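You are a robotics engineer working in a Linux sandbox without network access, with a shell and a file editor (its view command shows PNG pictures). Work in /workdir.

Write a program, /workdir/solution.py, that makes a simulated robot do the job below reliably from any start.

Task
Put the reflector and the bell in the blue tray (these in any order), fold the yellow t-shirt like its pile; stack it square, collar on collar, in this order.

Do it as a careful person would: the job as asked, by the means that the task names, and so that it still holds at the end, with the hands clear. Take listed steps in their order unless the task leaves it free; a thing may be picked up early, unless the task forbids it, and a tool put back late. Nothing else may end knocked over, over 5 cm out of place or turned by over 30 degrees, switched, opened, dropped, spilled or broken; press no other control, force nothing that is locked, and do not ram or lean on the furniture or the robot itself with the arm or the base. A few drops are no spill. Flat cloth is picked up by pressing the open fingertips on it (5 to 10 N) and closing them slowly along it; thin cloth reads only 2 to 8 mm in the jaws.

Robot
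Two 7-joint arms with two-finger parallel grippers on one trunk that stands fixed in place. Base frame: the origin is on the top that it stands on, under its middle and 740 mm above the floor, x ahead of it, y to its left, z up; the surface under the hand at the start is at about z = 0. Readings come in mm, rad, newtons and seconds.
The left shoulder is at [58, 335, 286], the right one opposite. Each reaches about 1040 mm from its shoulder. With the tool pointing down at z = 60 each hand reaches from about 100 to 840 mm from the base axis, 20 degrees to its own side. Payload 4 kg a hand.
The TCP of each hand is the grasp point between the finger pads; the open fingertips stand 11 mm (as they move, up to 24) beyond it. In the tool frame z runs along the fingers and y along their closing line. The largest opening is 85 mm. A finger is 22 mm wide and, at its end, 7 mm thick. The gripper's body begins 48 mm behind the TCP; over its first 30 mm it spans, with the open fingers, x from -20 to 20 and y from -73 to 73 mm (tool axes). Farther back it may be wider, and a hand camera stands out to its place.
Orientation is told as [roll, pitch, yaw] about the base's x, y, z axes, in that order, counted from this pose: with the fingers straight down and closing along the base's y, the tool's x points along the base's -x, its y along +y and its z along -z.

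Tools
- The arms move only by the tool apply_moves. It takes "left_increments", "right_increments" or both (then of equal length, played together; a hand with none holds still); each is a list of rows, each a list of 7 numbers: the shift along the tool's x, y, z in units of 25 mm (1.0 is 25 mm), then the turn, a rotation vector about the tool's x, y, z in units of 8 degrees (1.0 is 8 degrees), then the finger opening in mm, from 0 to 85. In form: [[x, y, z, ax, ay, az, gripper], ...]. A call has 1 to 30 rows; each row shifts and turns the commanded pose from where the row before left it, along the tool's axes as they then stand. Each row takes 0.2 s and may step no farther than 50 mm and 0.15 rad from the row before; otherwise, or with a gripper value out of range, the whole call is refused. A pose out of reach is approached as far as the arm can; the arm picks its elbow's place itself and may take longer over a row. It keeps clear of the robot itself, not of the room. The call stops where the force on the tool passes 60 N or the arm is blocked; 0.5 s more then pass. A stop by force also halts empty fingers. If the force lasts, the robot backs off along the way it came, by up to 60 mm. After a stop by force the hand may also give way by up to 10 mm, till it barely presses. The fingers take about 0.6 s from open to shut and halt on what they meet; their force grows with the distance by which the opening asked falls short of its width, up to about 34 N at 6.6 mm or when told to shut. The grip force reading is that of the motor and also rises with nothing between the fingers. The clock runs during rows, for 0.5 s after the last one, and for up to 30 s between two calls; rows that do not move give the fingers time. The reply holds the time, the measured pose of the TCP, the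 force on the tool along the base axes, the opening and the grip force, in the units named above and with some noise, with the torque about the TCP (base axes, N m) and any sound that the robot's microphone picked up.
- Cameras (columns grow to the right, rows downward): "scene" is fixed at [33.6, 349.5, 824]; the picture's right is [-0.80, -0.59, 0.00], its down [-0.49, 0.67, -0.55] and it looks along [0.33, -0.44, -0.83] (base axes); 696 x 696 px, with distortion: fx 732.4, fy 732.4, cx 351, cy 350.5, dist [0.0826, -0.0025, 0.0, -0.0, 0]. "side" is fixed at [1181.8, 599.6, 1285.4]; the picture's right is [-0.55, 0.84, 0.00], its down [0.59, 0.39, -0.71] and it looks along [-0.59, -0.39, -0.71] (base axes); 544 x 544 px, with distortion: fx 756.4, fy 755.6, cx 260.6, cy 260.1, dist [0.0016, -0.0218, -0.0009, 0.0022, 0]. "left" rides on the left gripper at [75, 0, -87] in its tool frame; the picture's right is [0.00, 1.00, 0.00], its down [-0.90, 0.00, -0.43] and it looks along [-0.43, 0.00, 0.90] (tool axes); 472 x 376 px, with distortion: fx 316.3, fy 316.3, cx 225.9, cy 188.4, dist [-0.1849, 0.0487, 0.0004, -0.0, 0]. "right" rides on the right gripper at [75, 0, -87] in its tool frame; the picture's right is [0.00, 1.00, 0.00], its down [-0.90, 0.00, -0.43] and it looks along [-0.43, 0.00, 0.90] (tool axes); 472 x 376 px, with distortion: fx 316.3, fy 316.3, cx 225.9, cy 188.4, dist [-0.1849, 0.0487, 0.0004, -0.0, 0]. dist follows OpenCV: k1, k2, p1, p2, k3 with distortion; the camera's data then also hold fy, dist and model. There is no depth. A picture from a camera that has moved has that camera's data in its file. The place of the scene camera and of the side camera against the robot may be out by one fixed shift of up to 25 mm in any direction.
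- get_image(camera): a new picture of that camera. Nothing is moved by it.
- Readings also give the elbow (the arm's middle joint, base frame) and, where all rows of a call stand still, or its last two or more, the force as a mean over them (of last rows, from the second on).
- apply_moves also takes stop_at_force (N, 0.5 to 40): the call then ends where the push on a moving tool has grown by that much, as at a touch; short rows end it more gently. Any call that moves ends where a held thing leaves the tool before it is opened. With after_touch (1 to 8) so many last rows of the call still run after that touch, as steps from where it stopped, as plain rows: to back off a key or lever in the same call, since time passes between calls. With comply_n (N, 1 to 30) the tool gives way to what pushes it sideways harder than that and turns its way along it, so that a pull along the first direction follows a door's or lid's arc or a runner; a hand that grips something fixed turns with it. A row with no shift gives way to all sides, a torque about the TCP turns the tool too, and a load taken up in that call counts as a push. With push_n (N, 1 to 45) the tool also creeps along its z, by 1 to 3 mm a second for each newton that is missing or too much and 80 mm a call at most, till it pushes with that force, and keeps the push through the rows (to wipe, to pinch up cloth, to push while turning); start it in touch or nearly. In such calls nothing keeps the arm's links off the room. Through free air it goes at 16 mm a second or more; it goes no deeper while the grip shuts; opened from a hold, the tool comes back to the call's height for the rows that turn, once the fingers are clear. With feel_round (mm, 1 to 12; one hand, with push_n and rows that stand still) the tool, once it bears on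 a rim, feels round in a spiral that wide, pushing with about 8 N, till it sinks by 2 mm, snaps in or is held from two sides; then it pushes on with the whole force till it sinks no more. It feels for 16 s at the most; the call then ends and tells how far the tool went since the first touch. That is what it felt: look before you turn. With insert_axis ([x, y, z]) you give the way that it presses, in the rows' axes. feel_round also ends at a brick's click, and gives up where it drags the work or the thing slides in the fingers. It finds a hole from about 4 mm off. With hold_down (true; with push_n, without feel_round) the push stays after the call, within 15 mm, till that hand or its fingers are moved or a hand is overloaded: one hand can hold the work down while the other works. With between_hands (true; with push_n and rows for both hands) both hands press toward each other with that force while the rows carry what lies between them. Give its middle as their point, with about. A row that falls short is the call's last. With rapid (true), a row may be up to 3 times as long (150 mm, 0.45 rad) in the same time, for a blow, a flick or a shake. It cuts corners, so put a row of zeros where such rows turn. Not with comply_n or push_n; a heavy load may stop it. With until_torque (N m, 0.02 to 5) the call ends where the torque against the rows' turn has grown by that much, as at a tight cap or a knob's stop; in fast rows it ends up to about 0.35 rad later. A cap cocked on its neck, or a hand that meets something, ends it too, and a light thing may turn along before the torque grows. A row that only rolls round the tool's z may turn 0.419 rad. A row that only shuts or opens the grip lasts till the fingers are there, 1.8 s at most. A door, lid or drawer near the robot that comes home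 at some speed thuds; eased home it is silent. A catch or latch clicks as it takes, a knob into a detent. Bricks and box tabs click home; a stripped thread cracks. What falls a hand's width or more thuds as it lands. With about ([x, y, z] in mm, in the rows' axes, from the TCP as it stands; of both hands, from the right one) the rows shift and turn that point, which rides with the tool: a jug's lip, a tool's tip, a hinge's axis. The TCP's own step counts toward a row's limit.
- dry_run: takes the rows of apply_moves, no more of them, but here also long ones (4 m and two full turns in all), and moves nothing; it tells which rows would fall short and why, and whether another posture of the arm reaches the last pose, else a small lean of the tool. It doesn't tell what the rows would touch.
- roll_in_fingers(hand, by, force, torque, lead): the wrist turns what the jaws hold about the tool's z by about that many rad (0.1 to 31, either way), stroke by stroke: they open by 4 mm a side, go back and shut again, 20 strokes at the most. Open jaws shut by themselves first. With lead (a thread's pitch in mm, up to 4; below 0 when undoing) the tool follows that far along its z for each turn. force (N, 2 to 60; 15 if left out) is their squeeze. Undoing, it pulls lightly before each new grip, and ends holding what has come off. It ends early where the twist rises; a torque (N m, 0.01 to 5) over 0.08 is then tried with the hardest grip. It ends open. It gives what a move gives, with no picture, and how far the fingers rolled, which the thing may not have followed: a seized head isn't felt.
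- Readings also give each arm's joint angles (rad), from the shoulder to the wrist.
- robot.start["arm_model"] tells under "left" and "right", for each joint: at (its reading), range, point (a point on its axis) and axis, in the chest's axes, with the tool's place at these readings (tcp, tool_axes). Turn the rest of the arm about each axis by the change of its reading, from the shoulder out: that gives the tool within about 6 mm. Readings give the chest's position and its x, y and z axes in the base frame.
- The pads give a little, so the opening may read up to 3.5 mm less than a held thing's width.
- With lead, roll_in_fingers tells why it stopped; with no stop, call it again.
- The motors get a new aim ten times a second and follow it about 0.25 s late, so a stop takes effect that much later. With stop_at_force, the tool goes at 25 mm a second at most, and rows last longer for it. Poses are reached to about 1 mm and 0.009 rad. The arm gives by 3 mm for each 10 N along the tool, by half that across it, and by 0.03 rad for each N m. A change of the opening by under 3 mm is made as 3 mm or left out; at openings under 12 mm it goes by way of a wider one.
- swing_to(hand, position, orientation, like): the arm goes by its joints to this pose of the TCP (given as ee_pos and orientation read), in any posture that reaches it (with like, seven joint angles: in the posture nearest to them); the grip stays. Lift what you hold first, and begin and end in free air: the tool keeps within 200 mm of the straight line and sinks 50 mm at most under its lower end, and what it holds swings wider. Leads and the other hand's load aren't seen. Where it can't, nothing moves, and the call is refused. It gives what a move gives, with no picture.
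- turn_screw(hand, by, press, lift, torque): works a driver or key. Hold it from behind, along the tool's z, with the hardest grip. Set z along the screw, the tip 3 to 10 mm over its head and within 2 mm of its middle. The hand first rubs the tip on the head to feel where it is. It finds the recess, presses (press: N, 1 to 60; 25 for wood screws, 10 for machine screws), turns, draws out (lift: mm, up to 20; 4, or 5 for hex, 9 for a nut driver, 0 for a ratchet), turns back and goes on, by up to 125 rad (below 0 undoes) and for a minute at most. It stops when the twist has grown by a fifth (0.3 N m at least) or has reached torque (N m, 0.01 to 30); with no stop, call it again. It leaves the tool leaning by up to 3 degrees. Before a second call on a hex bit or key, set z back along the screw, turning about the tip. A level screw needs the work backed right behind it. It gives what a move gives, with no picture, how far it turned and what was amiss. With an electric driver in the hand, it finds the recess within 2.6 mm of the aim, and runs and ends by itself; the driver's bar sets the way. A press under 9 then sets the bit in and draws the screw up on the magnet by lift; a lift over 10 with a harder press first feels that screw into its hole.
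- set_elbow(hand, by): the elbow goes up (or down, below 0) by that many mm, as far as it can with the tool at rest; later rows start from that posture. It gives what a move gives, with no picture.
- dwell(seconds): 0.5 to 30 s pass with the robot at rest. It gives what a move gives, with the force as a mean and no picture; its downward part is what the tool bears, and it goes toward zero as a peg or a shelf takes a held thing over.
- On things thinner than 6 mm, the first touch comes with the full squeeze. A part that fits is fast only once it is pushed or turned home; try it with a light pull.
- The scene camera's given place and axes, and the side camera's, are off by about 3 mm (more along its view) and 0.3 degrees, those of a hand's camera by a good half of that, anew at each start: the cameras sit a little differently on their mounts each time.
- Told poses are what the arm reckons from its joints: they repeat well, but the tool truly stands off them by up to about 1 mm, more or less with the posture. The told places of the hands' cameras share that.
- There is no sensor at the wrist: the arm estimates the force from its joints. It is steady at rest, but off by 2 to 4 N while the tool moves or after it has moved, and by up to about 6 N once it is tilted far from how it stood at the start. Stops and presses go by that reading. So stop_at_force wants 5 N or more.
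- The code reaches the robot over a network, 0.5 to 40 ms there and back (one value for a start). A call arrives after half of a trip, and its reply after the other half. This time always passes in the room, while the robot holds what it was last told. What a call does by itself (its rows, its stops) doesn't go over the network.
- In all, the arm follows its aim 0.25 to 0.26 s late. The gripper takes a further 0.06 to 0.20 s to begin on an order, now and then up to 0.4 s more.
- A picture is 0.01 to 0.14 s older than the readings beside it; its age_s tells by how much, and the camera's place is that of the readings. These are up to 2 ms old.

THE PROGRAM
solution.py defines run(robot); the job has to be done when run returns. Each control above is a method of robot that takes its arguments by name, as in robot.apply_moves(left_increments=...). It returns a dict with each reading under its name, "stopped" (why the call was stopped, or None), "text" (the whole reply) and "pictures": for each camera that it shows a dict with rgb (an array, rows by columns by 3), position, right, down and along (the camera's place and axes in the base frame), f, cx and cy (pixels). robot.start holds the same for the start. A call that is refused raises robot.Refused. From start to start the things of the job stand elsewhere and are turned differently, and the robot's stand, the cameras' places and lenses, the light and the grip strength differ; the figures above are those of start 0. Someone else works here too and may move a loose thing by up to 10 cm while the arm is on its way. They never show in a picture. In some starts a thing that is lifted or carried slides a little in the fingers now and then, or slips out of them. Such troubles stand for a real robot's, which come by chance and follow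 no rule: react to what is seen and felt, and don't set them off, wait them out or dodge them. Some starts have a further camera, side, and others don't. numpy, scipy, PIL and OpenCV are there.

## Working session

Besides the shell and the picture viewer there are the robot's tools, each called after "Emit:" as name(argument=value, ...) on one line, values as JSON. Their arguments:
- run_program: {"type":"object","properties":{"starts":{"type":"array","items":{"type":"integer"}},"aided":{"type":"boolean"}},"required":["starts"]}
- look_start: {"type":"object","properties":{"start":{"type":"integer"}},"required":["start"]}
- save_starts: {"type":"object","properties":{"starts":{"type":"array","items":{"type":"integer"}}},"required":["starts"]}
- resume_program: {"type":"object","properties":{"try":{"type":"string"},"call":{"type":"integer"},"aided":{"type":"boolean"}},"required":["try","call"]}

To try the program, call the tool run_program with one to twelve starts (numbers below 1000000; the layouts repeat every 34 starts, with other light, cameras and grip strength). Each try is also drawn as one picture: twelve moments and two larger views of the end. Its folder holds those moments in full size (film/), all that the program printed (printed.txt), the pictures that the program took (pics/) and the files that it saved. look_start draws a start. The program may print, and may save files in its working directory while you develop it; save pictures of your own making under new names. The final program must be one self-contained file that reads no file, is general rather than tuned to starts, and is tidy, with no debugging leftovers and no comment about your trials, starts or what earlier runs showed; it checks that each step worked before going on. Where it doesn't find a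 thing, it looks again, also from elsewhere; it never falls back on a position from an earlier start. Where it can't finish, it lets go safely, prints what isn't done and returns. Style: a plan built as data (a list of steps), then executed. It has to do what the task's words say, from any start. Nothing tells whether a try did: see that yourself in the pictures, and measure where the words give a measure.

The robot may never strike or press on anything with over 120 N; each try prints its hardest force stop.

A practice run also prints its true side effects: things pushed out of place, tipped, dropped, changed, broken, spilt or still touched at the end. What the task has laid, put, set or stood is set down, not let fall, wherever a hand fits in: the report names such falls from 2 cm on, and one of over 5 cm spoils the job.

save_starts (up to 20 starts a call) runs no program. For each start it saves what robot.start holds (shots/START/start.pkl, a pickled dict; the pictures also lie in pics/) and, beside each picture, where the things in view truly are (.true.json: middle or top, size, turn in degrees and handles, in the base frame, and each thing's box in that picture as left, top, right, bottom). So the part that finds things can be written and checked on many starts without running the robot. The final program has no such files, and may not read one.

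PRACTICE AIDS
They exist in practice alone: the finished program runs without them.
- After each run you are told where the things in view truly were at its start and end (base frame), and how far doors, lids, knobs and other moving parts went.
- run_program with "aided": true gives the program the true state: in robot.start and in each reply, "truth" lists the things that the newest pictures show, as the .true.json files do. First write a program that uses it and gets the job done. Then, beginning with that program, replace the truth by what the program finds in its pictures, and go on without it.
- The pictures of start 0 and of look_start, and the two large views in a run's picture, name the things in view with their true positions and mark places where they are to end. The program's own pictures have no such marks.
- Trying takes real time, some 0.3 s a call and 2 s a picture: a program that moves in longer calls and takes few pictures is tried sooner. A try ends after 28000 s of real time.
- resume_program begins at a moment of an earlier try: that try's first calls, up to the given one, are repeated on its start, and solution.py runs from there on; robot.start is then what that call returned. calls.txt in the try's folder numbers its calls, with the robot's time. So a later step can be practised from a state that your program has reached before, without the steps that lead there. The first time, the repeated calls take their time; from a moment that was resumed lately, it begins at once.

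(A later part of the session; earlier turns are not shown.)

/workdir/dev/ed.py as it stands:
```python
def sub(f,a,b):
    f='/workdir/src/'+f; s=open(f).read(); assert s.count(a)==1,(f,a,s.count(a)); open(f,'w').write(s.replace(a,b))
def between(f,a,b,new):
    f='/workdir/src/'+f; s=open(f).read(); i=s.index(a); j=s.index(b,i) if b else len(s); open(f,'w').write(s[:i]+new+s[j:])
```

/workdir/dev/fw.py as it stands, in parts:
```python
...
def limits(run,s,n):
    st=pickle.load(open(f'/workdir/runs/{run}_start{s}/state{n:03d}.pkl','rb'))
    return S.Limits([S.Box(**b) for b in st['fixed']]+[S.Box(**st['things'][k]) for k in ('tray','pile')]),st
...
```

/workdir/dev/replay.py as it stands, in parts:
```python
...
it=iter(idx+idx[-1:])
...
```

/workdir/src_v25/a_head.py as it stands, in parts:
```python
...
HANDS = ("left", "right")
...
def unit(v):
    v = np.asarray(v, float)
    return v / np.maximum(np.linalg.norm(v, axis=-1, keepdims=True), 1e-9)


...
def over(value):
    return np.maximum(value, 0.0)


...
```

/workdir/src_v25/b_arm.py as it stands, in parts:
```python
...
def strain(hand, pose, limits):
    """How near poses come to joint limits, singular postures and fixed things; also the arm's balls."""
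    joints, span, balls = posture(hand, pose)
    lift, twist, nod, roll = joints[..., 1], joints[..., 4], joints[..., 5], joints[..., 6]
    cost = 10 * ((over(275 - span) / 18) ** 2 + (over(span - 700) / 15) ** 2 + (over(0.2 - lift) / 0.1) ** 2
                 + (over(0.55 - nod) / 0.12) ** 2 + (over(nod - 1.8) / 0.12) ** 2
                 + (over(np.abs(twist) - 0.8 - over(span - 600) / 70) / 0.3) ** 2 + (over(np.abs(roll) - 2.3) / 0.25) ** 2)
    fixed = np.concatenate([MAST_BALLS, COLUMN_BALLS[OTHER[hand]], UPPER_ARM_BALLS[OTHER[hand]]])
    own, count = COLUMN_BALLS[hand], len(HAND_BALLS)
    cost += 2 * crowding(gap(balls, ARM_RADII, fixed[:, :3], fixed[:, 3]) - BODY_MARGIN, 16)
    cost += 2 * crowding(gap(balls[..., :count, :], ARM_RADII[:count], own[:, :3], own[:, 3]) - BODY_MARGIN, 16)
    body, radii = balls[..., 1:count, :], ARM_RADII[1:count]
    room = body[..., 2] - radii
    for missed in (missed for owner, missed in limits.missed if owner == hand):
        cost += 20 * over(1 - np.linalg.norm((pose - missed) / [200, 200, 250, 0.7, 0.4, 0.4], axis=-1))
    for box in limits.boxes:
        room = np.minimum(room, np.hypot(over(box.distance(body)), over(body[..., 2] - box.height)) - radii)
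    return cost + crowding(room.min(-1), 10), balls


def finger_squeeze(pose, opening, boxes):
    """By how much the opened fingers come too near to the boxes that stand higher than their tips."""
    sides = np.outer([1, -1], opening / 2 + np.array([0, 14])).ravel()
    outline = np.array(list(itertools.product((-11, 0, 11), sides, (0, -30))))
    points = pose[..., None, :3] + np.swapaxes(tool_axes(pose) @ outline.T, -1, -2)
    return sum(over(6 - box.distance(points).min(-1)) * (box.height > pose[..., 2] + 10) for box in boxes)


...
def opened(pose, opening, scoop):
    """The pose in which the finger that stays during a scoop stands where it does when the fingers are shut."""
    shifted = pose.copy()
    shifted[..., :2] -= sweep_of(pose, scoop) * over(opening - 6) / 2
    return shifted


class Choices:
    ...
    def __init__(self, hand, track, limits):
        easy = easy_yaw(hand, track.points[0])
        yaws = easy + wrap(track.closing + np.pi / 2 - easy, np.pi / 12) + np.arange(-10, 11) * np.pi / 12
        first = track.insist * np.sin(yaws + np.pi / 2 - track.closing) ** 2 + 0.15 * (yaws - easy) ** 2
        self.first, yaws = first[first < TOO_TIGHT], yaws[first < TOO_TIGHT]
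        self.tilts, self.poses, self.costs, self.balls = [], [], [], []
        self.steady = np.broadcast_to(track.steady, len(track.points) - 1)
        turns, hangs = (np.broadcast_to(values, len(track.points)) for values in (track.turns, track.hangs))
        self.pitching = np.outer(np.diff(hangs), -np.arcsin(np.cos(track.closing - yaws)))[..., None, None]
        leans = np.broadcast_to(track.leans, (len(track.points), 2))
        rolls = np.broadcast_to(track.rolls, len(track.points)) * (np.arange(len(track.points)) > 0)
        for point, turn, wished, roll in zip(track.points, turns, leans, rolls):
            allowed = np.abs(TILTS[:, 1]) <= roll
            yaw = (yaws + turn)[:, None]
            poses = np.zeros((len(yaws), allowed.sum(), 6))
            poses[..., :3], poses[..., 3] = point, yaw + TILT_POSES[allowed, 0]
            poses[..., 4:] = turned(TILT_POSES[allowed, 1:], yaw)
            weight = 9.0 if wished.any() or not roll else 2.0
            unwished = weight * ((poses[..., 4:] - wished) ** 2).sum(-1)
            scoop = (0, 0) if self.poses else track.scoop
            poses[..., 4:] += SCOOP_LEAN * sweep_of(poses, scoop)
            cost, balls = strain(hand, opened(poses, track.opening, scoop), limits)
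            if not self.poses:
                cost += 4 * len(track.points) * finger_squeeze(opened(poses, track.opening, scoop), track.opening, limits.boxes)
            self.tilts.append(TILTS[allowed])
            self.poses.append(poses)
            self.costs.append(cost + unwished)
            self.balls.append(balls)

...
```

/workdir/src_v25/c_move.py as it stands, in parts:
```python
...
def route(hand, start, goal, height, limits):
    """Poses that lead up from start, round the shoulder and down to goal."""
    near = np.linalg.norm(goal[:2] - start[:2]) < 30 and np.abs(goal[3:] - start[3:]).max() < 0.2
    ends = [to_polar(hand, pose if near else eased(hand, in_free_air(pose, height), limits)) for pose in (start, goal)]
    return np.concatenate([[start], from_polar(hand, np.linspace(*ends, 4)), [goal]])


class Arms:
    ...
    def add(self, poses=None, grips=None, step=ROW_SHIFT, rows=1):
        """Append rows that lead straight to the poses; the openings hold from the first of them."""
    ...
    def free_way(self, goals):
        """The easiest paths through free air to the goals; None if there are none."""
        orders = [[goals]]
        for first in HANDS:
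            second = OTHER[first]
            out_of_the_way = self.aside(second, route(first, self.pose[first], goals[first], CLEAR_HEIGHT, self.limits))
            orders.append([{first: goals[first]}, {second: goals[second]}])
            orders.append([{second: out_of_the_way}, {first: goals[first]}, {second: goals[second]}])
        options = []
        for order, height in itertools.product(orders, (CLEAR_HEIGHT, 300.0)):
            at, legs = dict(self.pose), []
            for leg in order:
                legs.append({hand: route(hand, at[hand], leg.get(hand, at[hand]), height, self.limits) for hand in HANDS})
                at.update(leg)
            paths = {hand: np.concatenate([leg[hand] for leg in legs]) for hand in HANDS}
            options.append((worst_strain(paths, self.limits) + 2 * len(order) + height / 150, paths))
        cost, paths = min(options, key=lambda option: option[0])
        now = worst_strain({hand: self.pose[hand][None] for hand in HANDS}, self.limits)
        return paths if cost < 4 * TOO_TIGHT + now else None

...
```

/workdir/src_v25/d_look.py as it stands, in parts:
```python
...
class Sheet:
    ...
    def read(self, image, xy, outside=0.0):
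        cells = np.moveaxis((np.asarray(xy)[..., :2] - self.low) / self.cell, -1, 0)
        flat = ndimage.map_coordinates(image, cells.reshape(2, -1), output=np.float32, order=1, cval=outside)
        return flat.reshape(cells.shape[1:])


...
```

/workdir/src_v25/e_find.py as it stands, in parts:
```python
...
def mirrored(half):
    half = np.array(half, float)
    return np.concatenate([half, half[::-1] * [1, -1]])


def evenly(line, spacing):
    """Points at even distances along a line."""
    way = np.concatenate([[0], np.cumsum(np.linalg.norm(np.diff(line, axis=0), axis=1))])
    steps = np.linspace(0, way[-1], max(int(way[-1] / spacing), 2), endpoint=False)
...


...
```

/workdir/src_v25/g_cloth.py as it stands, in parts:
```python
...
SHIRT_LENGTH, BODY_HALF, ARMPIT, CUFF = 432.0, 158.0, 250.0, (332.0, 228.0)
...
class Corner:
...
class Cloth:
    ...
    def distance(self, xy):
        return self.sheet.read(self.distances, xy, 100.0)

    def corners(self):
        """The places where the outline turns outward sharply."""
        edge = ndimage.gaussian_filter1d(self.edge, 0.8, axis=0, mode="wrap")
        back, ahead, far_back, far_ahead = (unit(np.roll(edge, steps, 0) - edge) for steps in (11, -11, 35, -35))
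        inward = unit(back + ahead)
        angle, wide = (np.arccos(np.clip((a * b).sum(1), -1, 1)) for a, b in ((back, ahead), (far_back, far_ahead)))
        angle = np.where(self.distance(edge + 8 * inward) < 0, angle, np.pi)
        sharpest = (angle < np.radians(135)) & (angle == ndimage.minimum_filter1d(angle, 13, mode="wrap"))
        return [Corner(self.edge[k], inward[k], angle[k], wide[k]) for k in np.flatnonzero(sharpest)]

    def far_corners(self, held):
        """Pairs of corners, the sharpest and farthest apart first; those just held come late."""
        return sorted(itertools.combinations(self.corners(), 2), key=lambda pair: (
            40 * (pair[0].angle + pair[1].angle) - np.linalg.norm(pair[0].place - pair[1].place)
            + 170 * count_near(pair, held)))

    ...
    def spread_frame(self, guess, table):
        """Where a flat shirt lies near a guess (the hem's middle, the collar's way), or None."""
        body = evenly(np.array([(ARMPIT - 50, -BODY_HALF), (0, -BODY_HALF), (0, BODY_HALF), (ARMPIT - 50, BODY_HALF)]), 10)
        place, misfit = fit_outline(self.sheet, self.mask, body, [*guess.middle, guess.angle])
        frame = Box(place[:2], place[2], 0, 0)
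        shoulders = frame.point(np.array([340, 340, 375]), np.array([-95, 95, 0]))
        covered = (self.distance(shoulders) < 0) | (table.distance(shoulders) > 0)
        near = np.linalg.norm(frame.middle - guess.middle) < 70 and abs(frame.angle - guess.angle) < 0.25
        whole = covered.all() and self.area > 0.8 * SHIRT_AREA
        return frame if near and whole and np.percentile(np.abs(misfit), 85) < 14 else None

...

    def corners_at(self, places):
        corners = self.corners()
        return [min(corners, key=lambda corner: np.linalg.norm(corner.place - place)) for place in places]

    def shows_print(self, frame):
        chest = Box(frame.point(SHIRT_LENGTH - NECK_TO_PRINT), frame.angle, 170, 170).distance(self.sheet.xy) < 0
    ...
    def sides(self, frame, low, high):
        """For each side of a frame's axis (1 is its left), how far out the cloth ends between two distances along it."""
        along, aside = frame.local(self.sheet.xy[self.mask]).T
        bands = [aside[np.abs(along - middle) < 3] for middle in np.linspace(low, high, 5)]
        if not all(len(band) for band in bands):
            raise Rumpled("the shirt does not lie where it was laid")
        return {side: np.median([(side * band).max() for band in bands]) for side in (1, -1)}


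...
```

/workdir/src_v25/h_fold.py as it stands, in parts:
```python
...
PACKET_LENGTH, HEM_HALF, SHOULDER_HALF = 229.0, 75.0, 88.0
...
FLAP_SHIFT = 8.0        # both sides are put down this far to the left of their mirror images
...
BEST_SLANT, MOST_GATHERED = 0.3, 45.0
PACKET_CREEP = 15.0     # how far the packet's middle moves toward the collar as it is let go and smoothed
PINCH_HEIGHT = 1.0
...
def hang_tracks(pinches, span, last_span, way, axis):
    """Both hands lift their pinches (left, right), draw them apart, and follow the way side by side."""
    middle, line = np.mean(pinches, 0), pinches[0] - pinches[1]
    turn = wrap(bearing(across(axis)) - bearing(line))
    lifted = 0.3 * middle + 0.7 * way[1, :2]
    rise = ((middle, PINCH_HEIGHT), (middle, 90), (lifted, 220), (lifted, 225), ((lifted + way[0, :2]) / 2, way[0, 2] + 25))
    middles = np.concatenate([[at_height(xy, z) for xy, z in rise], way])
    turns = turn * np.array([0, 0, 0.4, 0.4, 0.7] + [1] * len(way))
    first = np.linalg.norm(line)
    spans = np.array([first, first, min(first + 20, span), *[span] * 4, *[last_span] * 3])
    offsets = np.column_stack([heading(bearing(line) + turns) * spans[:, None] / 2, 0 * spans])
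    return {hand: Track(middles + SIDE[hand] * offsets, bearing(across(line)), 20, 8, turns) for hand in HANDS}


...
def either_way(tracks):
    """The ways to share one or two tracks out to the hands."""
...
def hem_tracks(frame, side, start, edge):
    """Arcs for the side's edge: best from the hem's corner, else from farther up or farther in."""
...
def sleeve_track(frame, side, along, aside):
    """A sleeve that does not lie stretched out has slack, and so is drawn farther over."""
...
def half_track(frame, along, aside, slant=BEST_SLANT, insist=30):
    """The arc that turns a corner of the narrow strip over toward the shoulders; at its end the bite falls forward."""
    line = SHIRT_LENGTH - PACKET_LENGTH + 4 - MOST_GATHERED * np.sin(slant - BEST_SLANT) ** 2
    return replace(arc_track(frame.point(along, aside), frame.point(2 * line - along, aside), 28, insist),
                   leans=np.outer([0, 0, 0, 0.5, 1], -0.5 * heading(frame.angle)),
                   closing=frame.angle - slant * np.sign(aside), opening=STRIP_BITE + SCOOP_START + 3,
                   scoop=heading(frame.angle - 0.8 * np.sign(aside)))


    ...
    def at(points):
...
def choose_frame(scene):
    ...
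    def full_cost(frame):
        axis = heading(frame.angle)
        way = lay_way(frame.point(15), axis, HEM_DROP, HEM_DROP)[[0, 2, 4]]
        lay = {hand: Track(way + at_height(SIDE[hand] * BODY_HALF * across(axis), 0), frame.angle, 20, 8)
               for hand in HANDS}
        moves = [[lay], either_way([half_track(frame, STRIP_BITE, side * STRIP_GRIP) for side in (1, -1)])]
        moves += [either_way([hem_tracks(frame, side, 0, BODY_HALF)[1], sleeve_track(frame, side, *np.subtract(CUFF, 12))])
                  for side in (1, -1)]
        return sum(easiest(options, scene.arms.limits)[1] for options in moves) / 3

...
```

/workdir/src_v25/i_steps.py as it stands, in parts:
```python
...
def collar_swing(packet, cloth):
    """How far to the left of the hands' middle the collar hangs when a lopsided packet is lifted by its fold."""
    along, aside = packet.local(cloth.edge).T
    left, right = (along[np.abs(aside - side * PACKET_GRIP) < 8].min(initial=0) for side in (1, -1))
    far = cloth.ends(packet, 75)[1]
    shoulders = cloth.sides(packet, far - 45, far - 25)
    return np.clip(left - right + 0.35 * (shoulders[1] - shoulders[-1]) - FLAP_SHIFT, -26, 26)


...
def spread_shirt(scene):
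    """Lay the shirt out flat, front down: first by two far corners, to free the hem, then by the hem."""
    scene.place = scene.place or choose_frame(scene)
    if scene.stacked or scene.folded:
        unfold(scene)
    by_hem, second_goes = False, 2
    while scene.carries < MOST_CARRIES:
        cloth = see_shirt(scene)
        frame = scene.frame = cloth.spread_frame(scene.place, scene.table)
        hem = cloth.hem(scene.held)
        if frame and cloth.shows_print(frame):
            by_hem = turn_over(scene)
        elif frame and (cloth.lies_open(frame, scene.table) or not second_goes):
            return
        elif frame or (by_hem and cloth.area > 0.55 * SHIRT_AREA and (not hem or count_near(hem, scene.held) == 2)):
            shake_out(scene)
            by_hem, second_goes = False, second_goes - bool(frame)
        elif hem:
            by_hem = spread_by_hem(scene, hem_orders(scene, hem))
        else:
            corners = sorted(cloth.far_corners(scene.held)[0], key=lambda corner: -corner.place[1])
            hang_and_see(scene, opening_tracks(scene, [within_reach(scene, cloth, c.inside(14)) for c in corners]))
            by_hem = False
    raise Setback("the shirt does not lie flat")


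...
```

View /workdir/view/m.jpg

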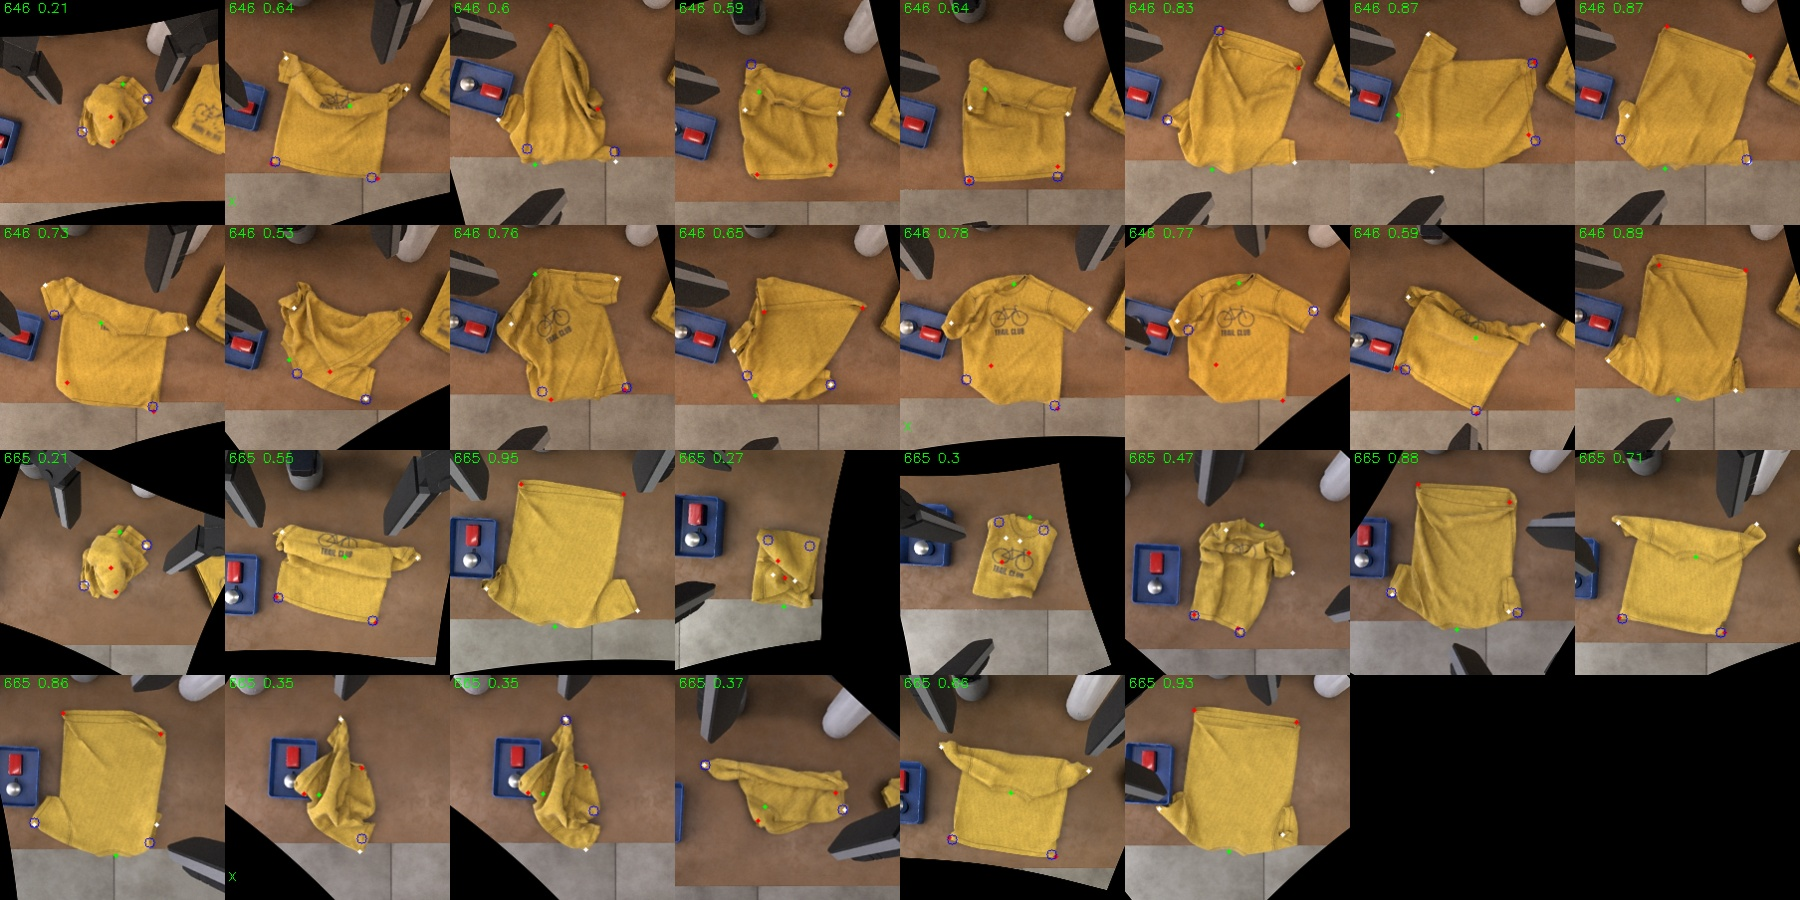

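```bash
cd /workdir/dev; cat > /tmp/e.py <<'EOF'
from ed import *
between('g_cloth.py','    def corners(self):\n','    def far_corners','''    def bends(self):
        """A corner for each point of the outline, and which of them turn outward sharply."""
        edge = ndimage.gaussian_filter1d(self.edge, 0.8, axis=0, mode="wrap")
        back, ahead, far_back, far_ahead = (unit(np.roll(edge, steps, 0) - edge) for steps in (11, -11, 35, -35))
        inward = unit(back + ahead)
        angle, wide = (np.arccos(np.clip((a * b).sum(1), -1, 1)) for a, b in ((back, ahead), (far_back, far_ahead)))
        angle = np.where(self.distance(edge + 8 * inward) < 0, angle, np.pi)
        sharp = (angle < np.radians(135)) & (angle == ndimage.minimum_filter1d(angle, 13, mode="wrap"))
        return [Corner(*values) for values in zip(self.edge, inward, angle, wide)], sharp

    def corners(self):
        return list(itertools.compress(*self.bends()))

    def corners_at(self, places):
        """The corners nearest to some places; where the outline is round, its nearest point stands in."""
        bends, sharp = self.bends()
        blunt = np.where(sharp, 0, [20 + 10 * bend.angle for bend in bends])
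        return [bends[(np.linalg.norm(self.edge - place, axis=1) + blunt).argmin()] for place in places]

''')
sub('g_cloth.py','''    def corners_at(self, places):
        corners = self.corners()
        return [min(corners, key=lambda corner: np.linalg.norm(corner.place - place)) for place in places]

''','')
sub('i_steps.py','by_hem, second_goes = False, 2','by_hem, second_go = False, True')
sub('i_steps.py','or not second_goes)','or not second_go)')
sub('i_steps.py','by_hem, second_goes = False, second_goes - bool(frame)','by_hem, second_go = False, second_go and not frame')
sub('i_steps.py','np.clip(left - right + 0.35 * (shoulders[1] - shoulders[-1]) - FLAP_SHIFT, -26, 26)','np.clip(0.8 * (left - right) + (shoulders[1] - shoulders[-1]) / 2 - 2.5, -26, 26)')
sub('h_fold.py','PACKET_CREEP = 15.0','PACKET_CREEP = 12.0')
sub('h_fold.py','SHIRT_LENGTH - PACKET_LENGTH + 4 - MOST','SHIRT_LENGTH - PACKET_LENGTH - MOST')
EOF
python3 /tmp/e.py 2>&1 || (cp /tmp/e.py e_tmp.py; python3 e_tmp.py; rm e_tmp.py); cd ..; awk 'length>120{print FILENAME":"FNR": "length}' src/*.py; python3 -m pyflakes --version 2>&1 | head -1; cat dev/replay.py; cat dev/ins.py; cat dev/num.py
```

```text
Traceback (most recent call last):
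  File "/tmp/e.py", line 1, in <module>
    from ed import *
ModuleNotFoundError: No module named 'ed'
src/b_arm.py:113: 123
src/b_arm.py:190: 128
src/c_move.py:159: 122
src/g_cloth.py:101: 123
src/g_cloth.py:130: 121
src/h_fold.py:30: 124
src/h_fold.py:169: 123
python3.13: No module named pyflakes
# flow test: recorded cloth views, kinematic mock arms
from lib import *
import mock, os, time
run,s=sys.argv[1:3]; os.makedirs('/tmp/m_start'+s,exist_ok=True); os.chdir('/tmp/m_start'+s)
V=views(run,s); idx=[int(l.split()[1])-1 for l in open(f'/workdir/runs/{run}_start{s}/log.txt') if l.startswith('SEE')]
M=mock.load_solution(); rob=M.Rob(mock.Mock(int(s),M)); sc=M.Scene(rob); g=geo(int(s)%34)
sc.table=M.Box(**g.table.__dict__); sc.fixed=[M.Box(**b.__dict__) for b in g.fixed]
for k,b in g.things.items(): sc.note(k,M.Box(**b.__dict__))
it=iter(idx+idx[-1:])
def see(scene,z=4.):
    if scene.cloth: return scene.cloth
    v=V[next(it)]; c=M.Cloth([v],np.array(v.truth['yellow t-shirt']['centre'][:2]),z,scene.things['pile']); scene.cloth=c; scene.shirt=c.box
    M.look_at(scene.arms,M.disc(c.box.middle,250),nearest=400); print('\nsee',c.area,round(time.process_time())); return c
M.see_shirt=see; M.Scene.locate=lambda self,n: self.things[n]
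sc.arms.go_home()
M.spread_shirt(sc); M.fold_side(sc,1); M.fold_side(sc,-1); M.fold_half(sc); M.stack(sc)
import itertools; last=itertools.cycle(V[-2:]); sn=M.snap; M.snap=lambda *a: next(last)
try: M.smooth(sc); M.square_up(sc)
except M.Setback as e: print(e)
print('time',sc.arms.reading['time'],time.process_time())
os.system('grep CARRY log.txt | cut -c1-220')
if os.environ.get('REC'):
    it=iter([idx[-1],idx[-3],idx[-4],idx[-4],idx[-4],idx[-4]]*3); M.snap=sn
    sc.cloth=None
    M.unfold(sc); os.system('grep CARRY log.txt | tail -6 | cut -c1-220')
# ins.py RUN starts: the inspection views (first view of each inspection) in the true pile's frame
from num import *
from final import pile_truth,crop
run=sys.argv[1]; W=int(os.environ.get('W',330)); ims=[]; which=[int(k) for k in os.environ.get('K','0').split(',')]
for s in sys.argv[2:]:
    V=views(run,s); p=pile_truth(V,s)
    I=[int(l.split()[1])-2 for l in open(f'/workdir/runs/{run}_start{s}/log.txt') if l.startswith('INSPECT')]
    ks=[k+j for k in I for j in (0,1)]
    for w in which:
        if w>=len(ks): continue
        v=V[ks[w]]; T=v.truth['yellow t-shirt']; im,to=crop(v,p,58.,W,170); cv2.polylines(im,[to(p.corners())],True,(0,255,0),1)
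        for c in T['own_corners'][:2]: cv2.circle(im,tuple(map(int,to(np.array(c)))),3,(255,0,0),-1)
        text(im,f"{s}.{w} top {T['top_z']:.0f}",s=.5); ims.append(im)
        print(s,w,'neck',(p.local(T['neck'])-[114.5,0]).round(),'corners',p.local(np.array(T['corners'])).round().astype(int).tolist(),'size',T.get('size'))
show(ims,int(os.environ.get('C',5)),W,W)
from lib import *
import re,ast,os
def sees(run,s):
    out=[]
    for l in open(f'/workdir/runs/{run}_start{s}/log.txt'):
        if l.startswith("SEE"):
            m=re.match(r'SEE (\d+) (\d+) (\d+) (\S+) (Box\(.*?height=[\d.]+\)) (\{.*)',l)
            out.append((int(m[1])-1,eval(m[5],{'Box':S.Box,'array':np.array,'np':np}),ast.literal_eval(m[6])))
    return out
def carries(run,s):
    return [ast.literal_eval(l.split(None,3)[3]) for l in open(f'/workdir/runs/{run}_start{s}/log.txt') if l.startswith('CARRY')]
```

```bash
cd /workdir/dev; grep -n "def bends\|second_go\|PACKET_CREEP =" ../src/*.py; cat > e_tmp.py <<'EOF'
from ed import *
sub('b_arm.py','''                 + (over(np.abs(twist) - 0.8 - over(span - 600) / 70) / 0.3) ** 2 + (over(np.abs(roll) - 2.3) / 0.25) ** 2)''',
'''                 + (over(np.abs(twist) - 0.8 - over(span - 600) / 70) / 0.3) ** 2
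                 + (over(np.abs(roll) - 2.3) / 0.25) ** 2)''')
sub('b_arm.py','''            cost, balls = strain(hand, opened(poses, track.opening, scoop), limits)
            if not self.poses:
                cost += 4 * len(track.points) * finger_squeeze(opened(poses, track.opening, scoop), track.opening, limits.boxes)
''','''            open_poses = opened(poses, track.opening, scoop)
            cost, balls = strain(hand, open_poses, limits)
            if not self.poses:
                cost += 4 * len(track.points) * finger_squeeze(open_poses, track.opening, limits.boxes)
''')
sub('c_move.py','''                legs.append({hand: route(hand, at[hand], leg.get(hand, at[hand]), height, self.limits) for hand in HANDS})
''','''                legs.append({hand: route(hand, at[hand], leg.get(hand, at[hand]), height, self.limits)
                             for hand in HANDS})
''')
sub('g_cloth.py','''        body = evenly(np.array([(ARMPIT - 50, -BODY_HALF), (0, -BODY_HALF), (0, BODY_HALF), (ARMPIT - 50, BODY_HALF)]), 10)
''','''        body = evenly(mirrored([(ARMPIT - 50, -BODY_HALF), (0, -BODY_HALF)]), 10)
''')
sub('g_cloth.py','''"""For each side of a frame's axis (1 is its left), how far out the cloth ends between two distances along it."""''',
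'''"""For each side of a frame's axis (1 is its left), how far out the cloth ends along a stretch of it."""''')
sub('h_fold.py','''    rise = ((middle, PINCH_HEIGHT), (middle, 90), (lifted, 220), (lifted, 225), ((lifted + way[0, :2]) / 2, way[0, 2] + 25))
''','''    rise = ((middle, PINCH_HEIGHT), (middle, 90), (lifted, 220), (lifted, 225),
            ((lifted + way[0, :2]) / 2, way[0, 2] + 25))
''')
sub('h_fold.py','''        moves += [either_way([hem_tracks(frame, side, 0, BODY_HALF)[1], sleeve_track(frame, side, *np.subtract(CUFF, 12))])
                  for side in (1, -1)]
''','''        moves += [either_way([hem_tracks(frame, side, 0, BODY_HALF)[1],
                              sleeve_track(frame, side, *np.subtract(CUFF, 12))]) for side in (1, -1)]
''')
sub('g_cloth.py','''        """Pairs of corners, the sharpest and farthest apart first; those just held come late."""
        return sorted(itertools.combinations(self.corners(), 2), key=lambda pair: (
''','''        """The two corners that are sharpest and farthest apart, and if possible not those just held."""
        corners = self.corners()
        if len(corners) < 2:
            corners = self.bends()[0][::8]
        return min(itertools.combinations(corners, 2), key=lambda pair: (
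''')
sub('i_steps.py','cloth.far_corners(scene.held)[0]','cloth.far_corners(scene.held)')
EOF
python3 e_tmp.py; rm e_tmp.py; cd ..; awk 'length>120{print FILENAME":"FNR": "length}' src/*.py
cat > dev/unused.py <<'EOF'
import ast,re,sys
s=''.join(open(f).read()+'\n\n' for f in sorted(__import__('glob').glob('/workdir/src/*.py')))
t=ast.parse(s); names=set()
for n in ast.walk(t):
    if isinstance(n,(ast.FunctionDef,ast.ClassDef)): names.add(n.name)
    if isinstance(n,ast.Name) and isinstance(n.ctx,ast.Store): names.add(n.id)
    if isinstance(n,ast.Attribute) and isinstance(n.ctx,ast.Store): names.add(n.attr)
    if isinstance(n,ast.arg): names.add(n.arg)
print([n for n in names if len(re.findall(r'\b'+n+r'\b',s))<2])
for f in ast.walk(t):
    if isinstance(f,ast.FunctionDef):
        st={n.id for n in ast.walk(f) if isinstance(n,ast.Name) and isinstance(n.ctx,ast.Store)}|{a.arg for a in f.args.args}
        ld={n.id for n in ast.walk(f) if isinstance(n,ast.Name) and isinstance(n.ctx,ast.Load)}
        if st-ld-{'_','self'}: print(f.name,st-ld-{'_','self'})
EOF
python3 dev/unused.py; dev/build.sh dev/hooks.py dev/x9.py; cd dev; OMP_NUM_THREADS=1 REC=1 python3 replay.py 022 480 2>&1 | tail -30
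```

```text
../src/g_cloth.py:61:    def bends(self):
../src/h_fold.py:10:PACKET_CREEP = 12.0     # how far the packet's middle moves toward the collar as it is let go and smoothed
../src/i_steps.py:272:    by_hem, second_go = False, True
../src/i_steps.py:279:        elif frame and (cloth.lies_open(frame, scene.table) or not second_go):
../src/i_steps.py:283:            by_hem, second_go = False, second_go and not frame
['run']
1963 lines
CARRY 45 18.5 {'left': [346.0, 119.0, 1.0, 243.0, -5.0, -31.0, 321.0, 588.0, 58.0, 258.0, -34.0, -13.0], 'right': [321.0, -2.0, 1.0, -87.0, 10.0, -7.0, 314.0, 465.0, 58.0, -78.0, -6.0, 29.0]}
CARRY 77 3.4 {'left': [321.0, 588.0, 43.0, 267.0, -10.0, -14.0, 429.0, 119.0, 16.0, 269.0, -31.0, -13.0], 'right': [314.0, 465.0, 43.0, -93.0, -7.0, 30.0, 419.0, -5.0, 16.0, -103.0, -24.0, 34.0]}
CARRY 85 2.3 {'left': [332.0, 122.0, 1.0, 235.0, -22.0, -31.0, 170.0, 151.0, 10.0, 240.0, -32.0, -24.0], 'right': [320.0, -13.0, 1.0, -80.0, 1.0, -7.0, 158.0, 8.0, 10.0, -80.0, 1.0, -7.0]}
CARRY 93 1.0 {'left': [485.0, 93.0, 1.0, 85.0, 0.0, 0.0, 142.0, 234.0, 10.0, 85.0, -30.0, 3.0], 'right': [468.0, -82.0, 1.0, -260.0, -2.0, 15.0, 116.0, -69.0, 10.0, -262.0, -31.0, 3.0]}
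CARRY 102 0.7 {'left': [465.0, 271.0, 1.0, 260.0, -3.0, -15.0, 186.0, 338.0, 10.0, 269.0, -31.0, -13.0], 'right': [383.0, -187.0, 1.0, -100.0, -3.0, -15.0, 150.0, -76.0, 10.0, -94.0, -16.0, -6.0]}
CARRY 109 0.6 {'left': [465.0, 273.0, 1.0, 90.0, -0.0, 7.0, 142.0, 234.0, 10.0, 83.0, -29.0, 10.0], 'right': [467.0, -84.0, 1.0, -90.0, 0.0, -7.0, 116.0, -69.0, 10.0, -94.0, -16.0, -6.0]}

see 31872.0 10
[3.0, 3.0] 
see 105768.0 12
[3.0, 3.0] 
see 146736.0 13
[3.0, 3.0] 
see 110380.0 19
[3.0, 3.0] 
see 73932.0 24
[3.0, 3.0] 
see 36056.0 25
[3.0, 3.0] | neck,chest,juts [25.0, 1.0] [26.0, 6.0] [25.0, -4.0, 6.0, 14.0] top 110.0 | neck,chest,juts [25.0, 1.0] [26.0, 6.0] [25.0, -4.0, 6.0, 14.0] top 110.0 | neck,chest,juts [25.0, 1.0] [26.0, 6.0] [25.0, -4.0, 6.0, 14.0] top 110.0 the shirt does not lie square on the pile
time 187.09999999999997 31.271674033
[3.0, 3.0] 
see 36056.0 36
[3.0, 3.0] 
see 111552.0 37
[3.0, 3.0] 
see 146736.0 39
[3.0, 3.0] 
see 146736.0 40
[3.0, 3.0] 
see 146736.0 42
```

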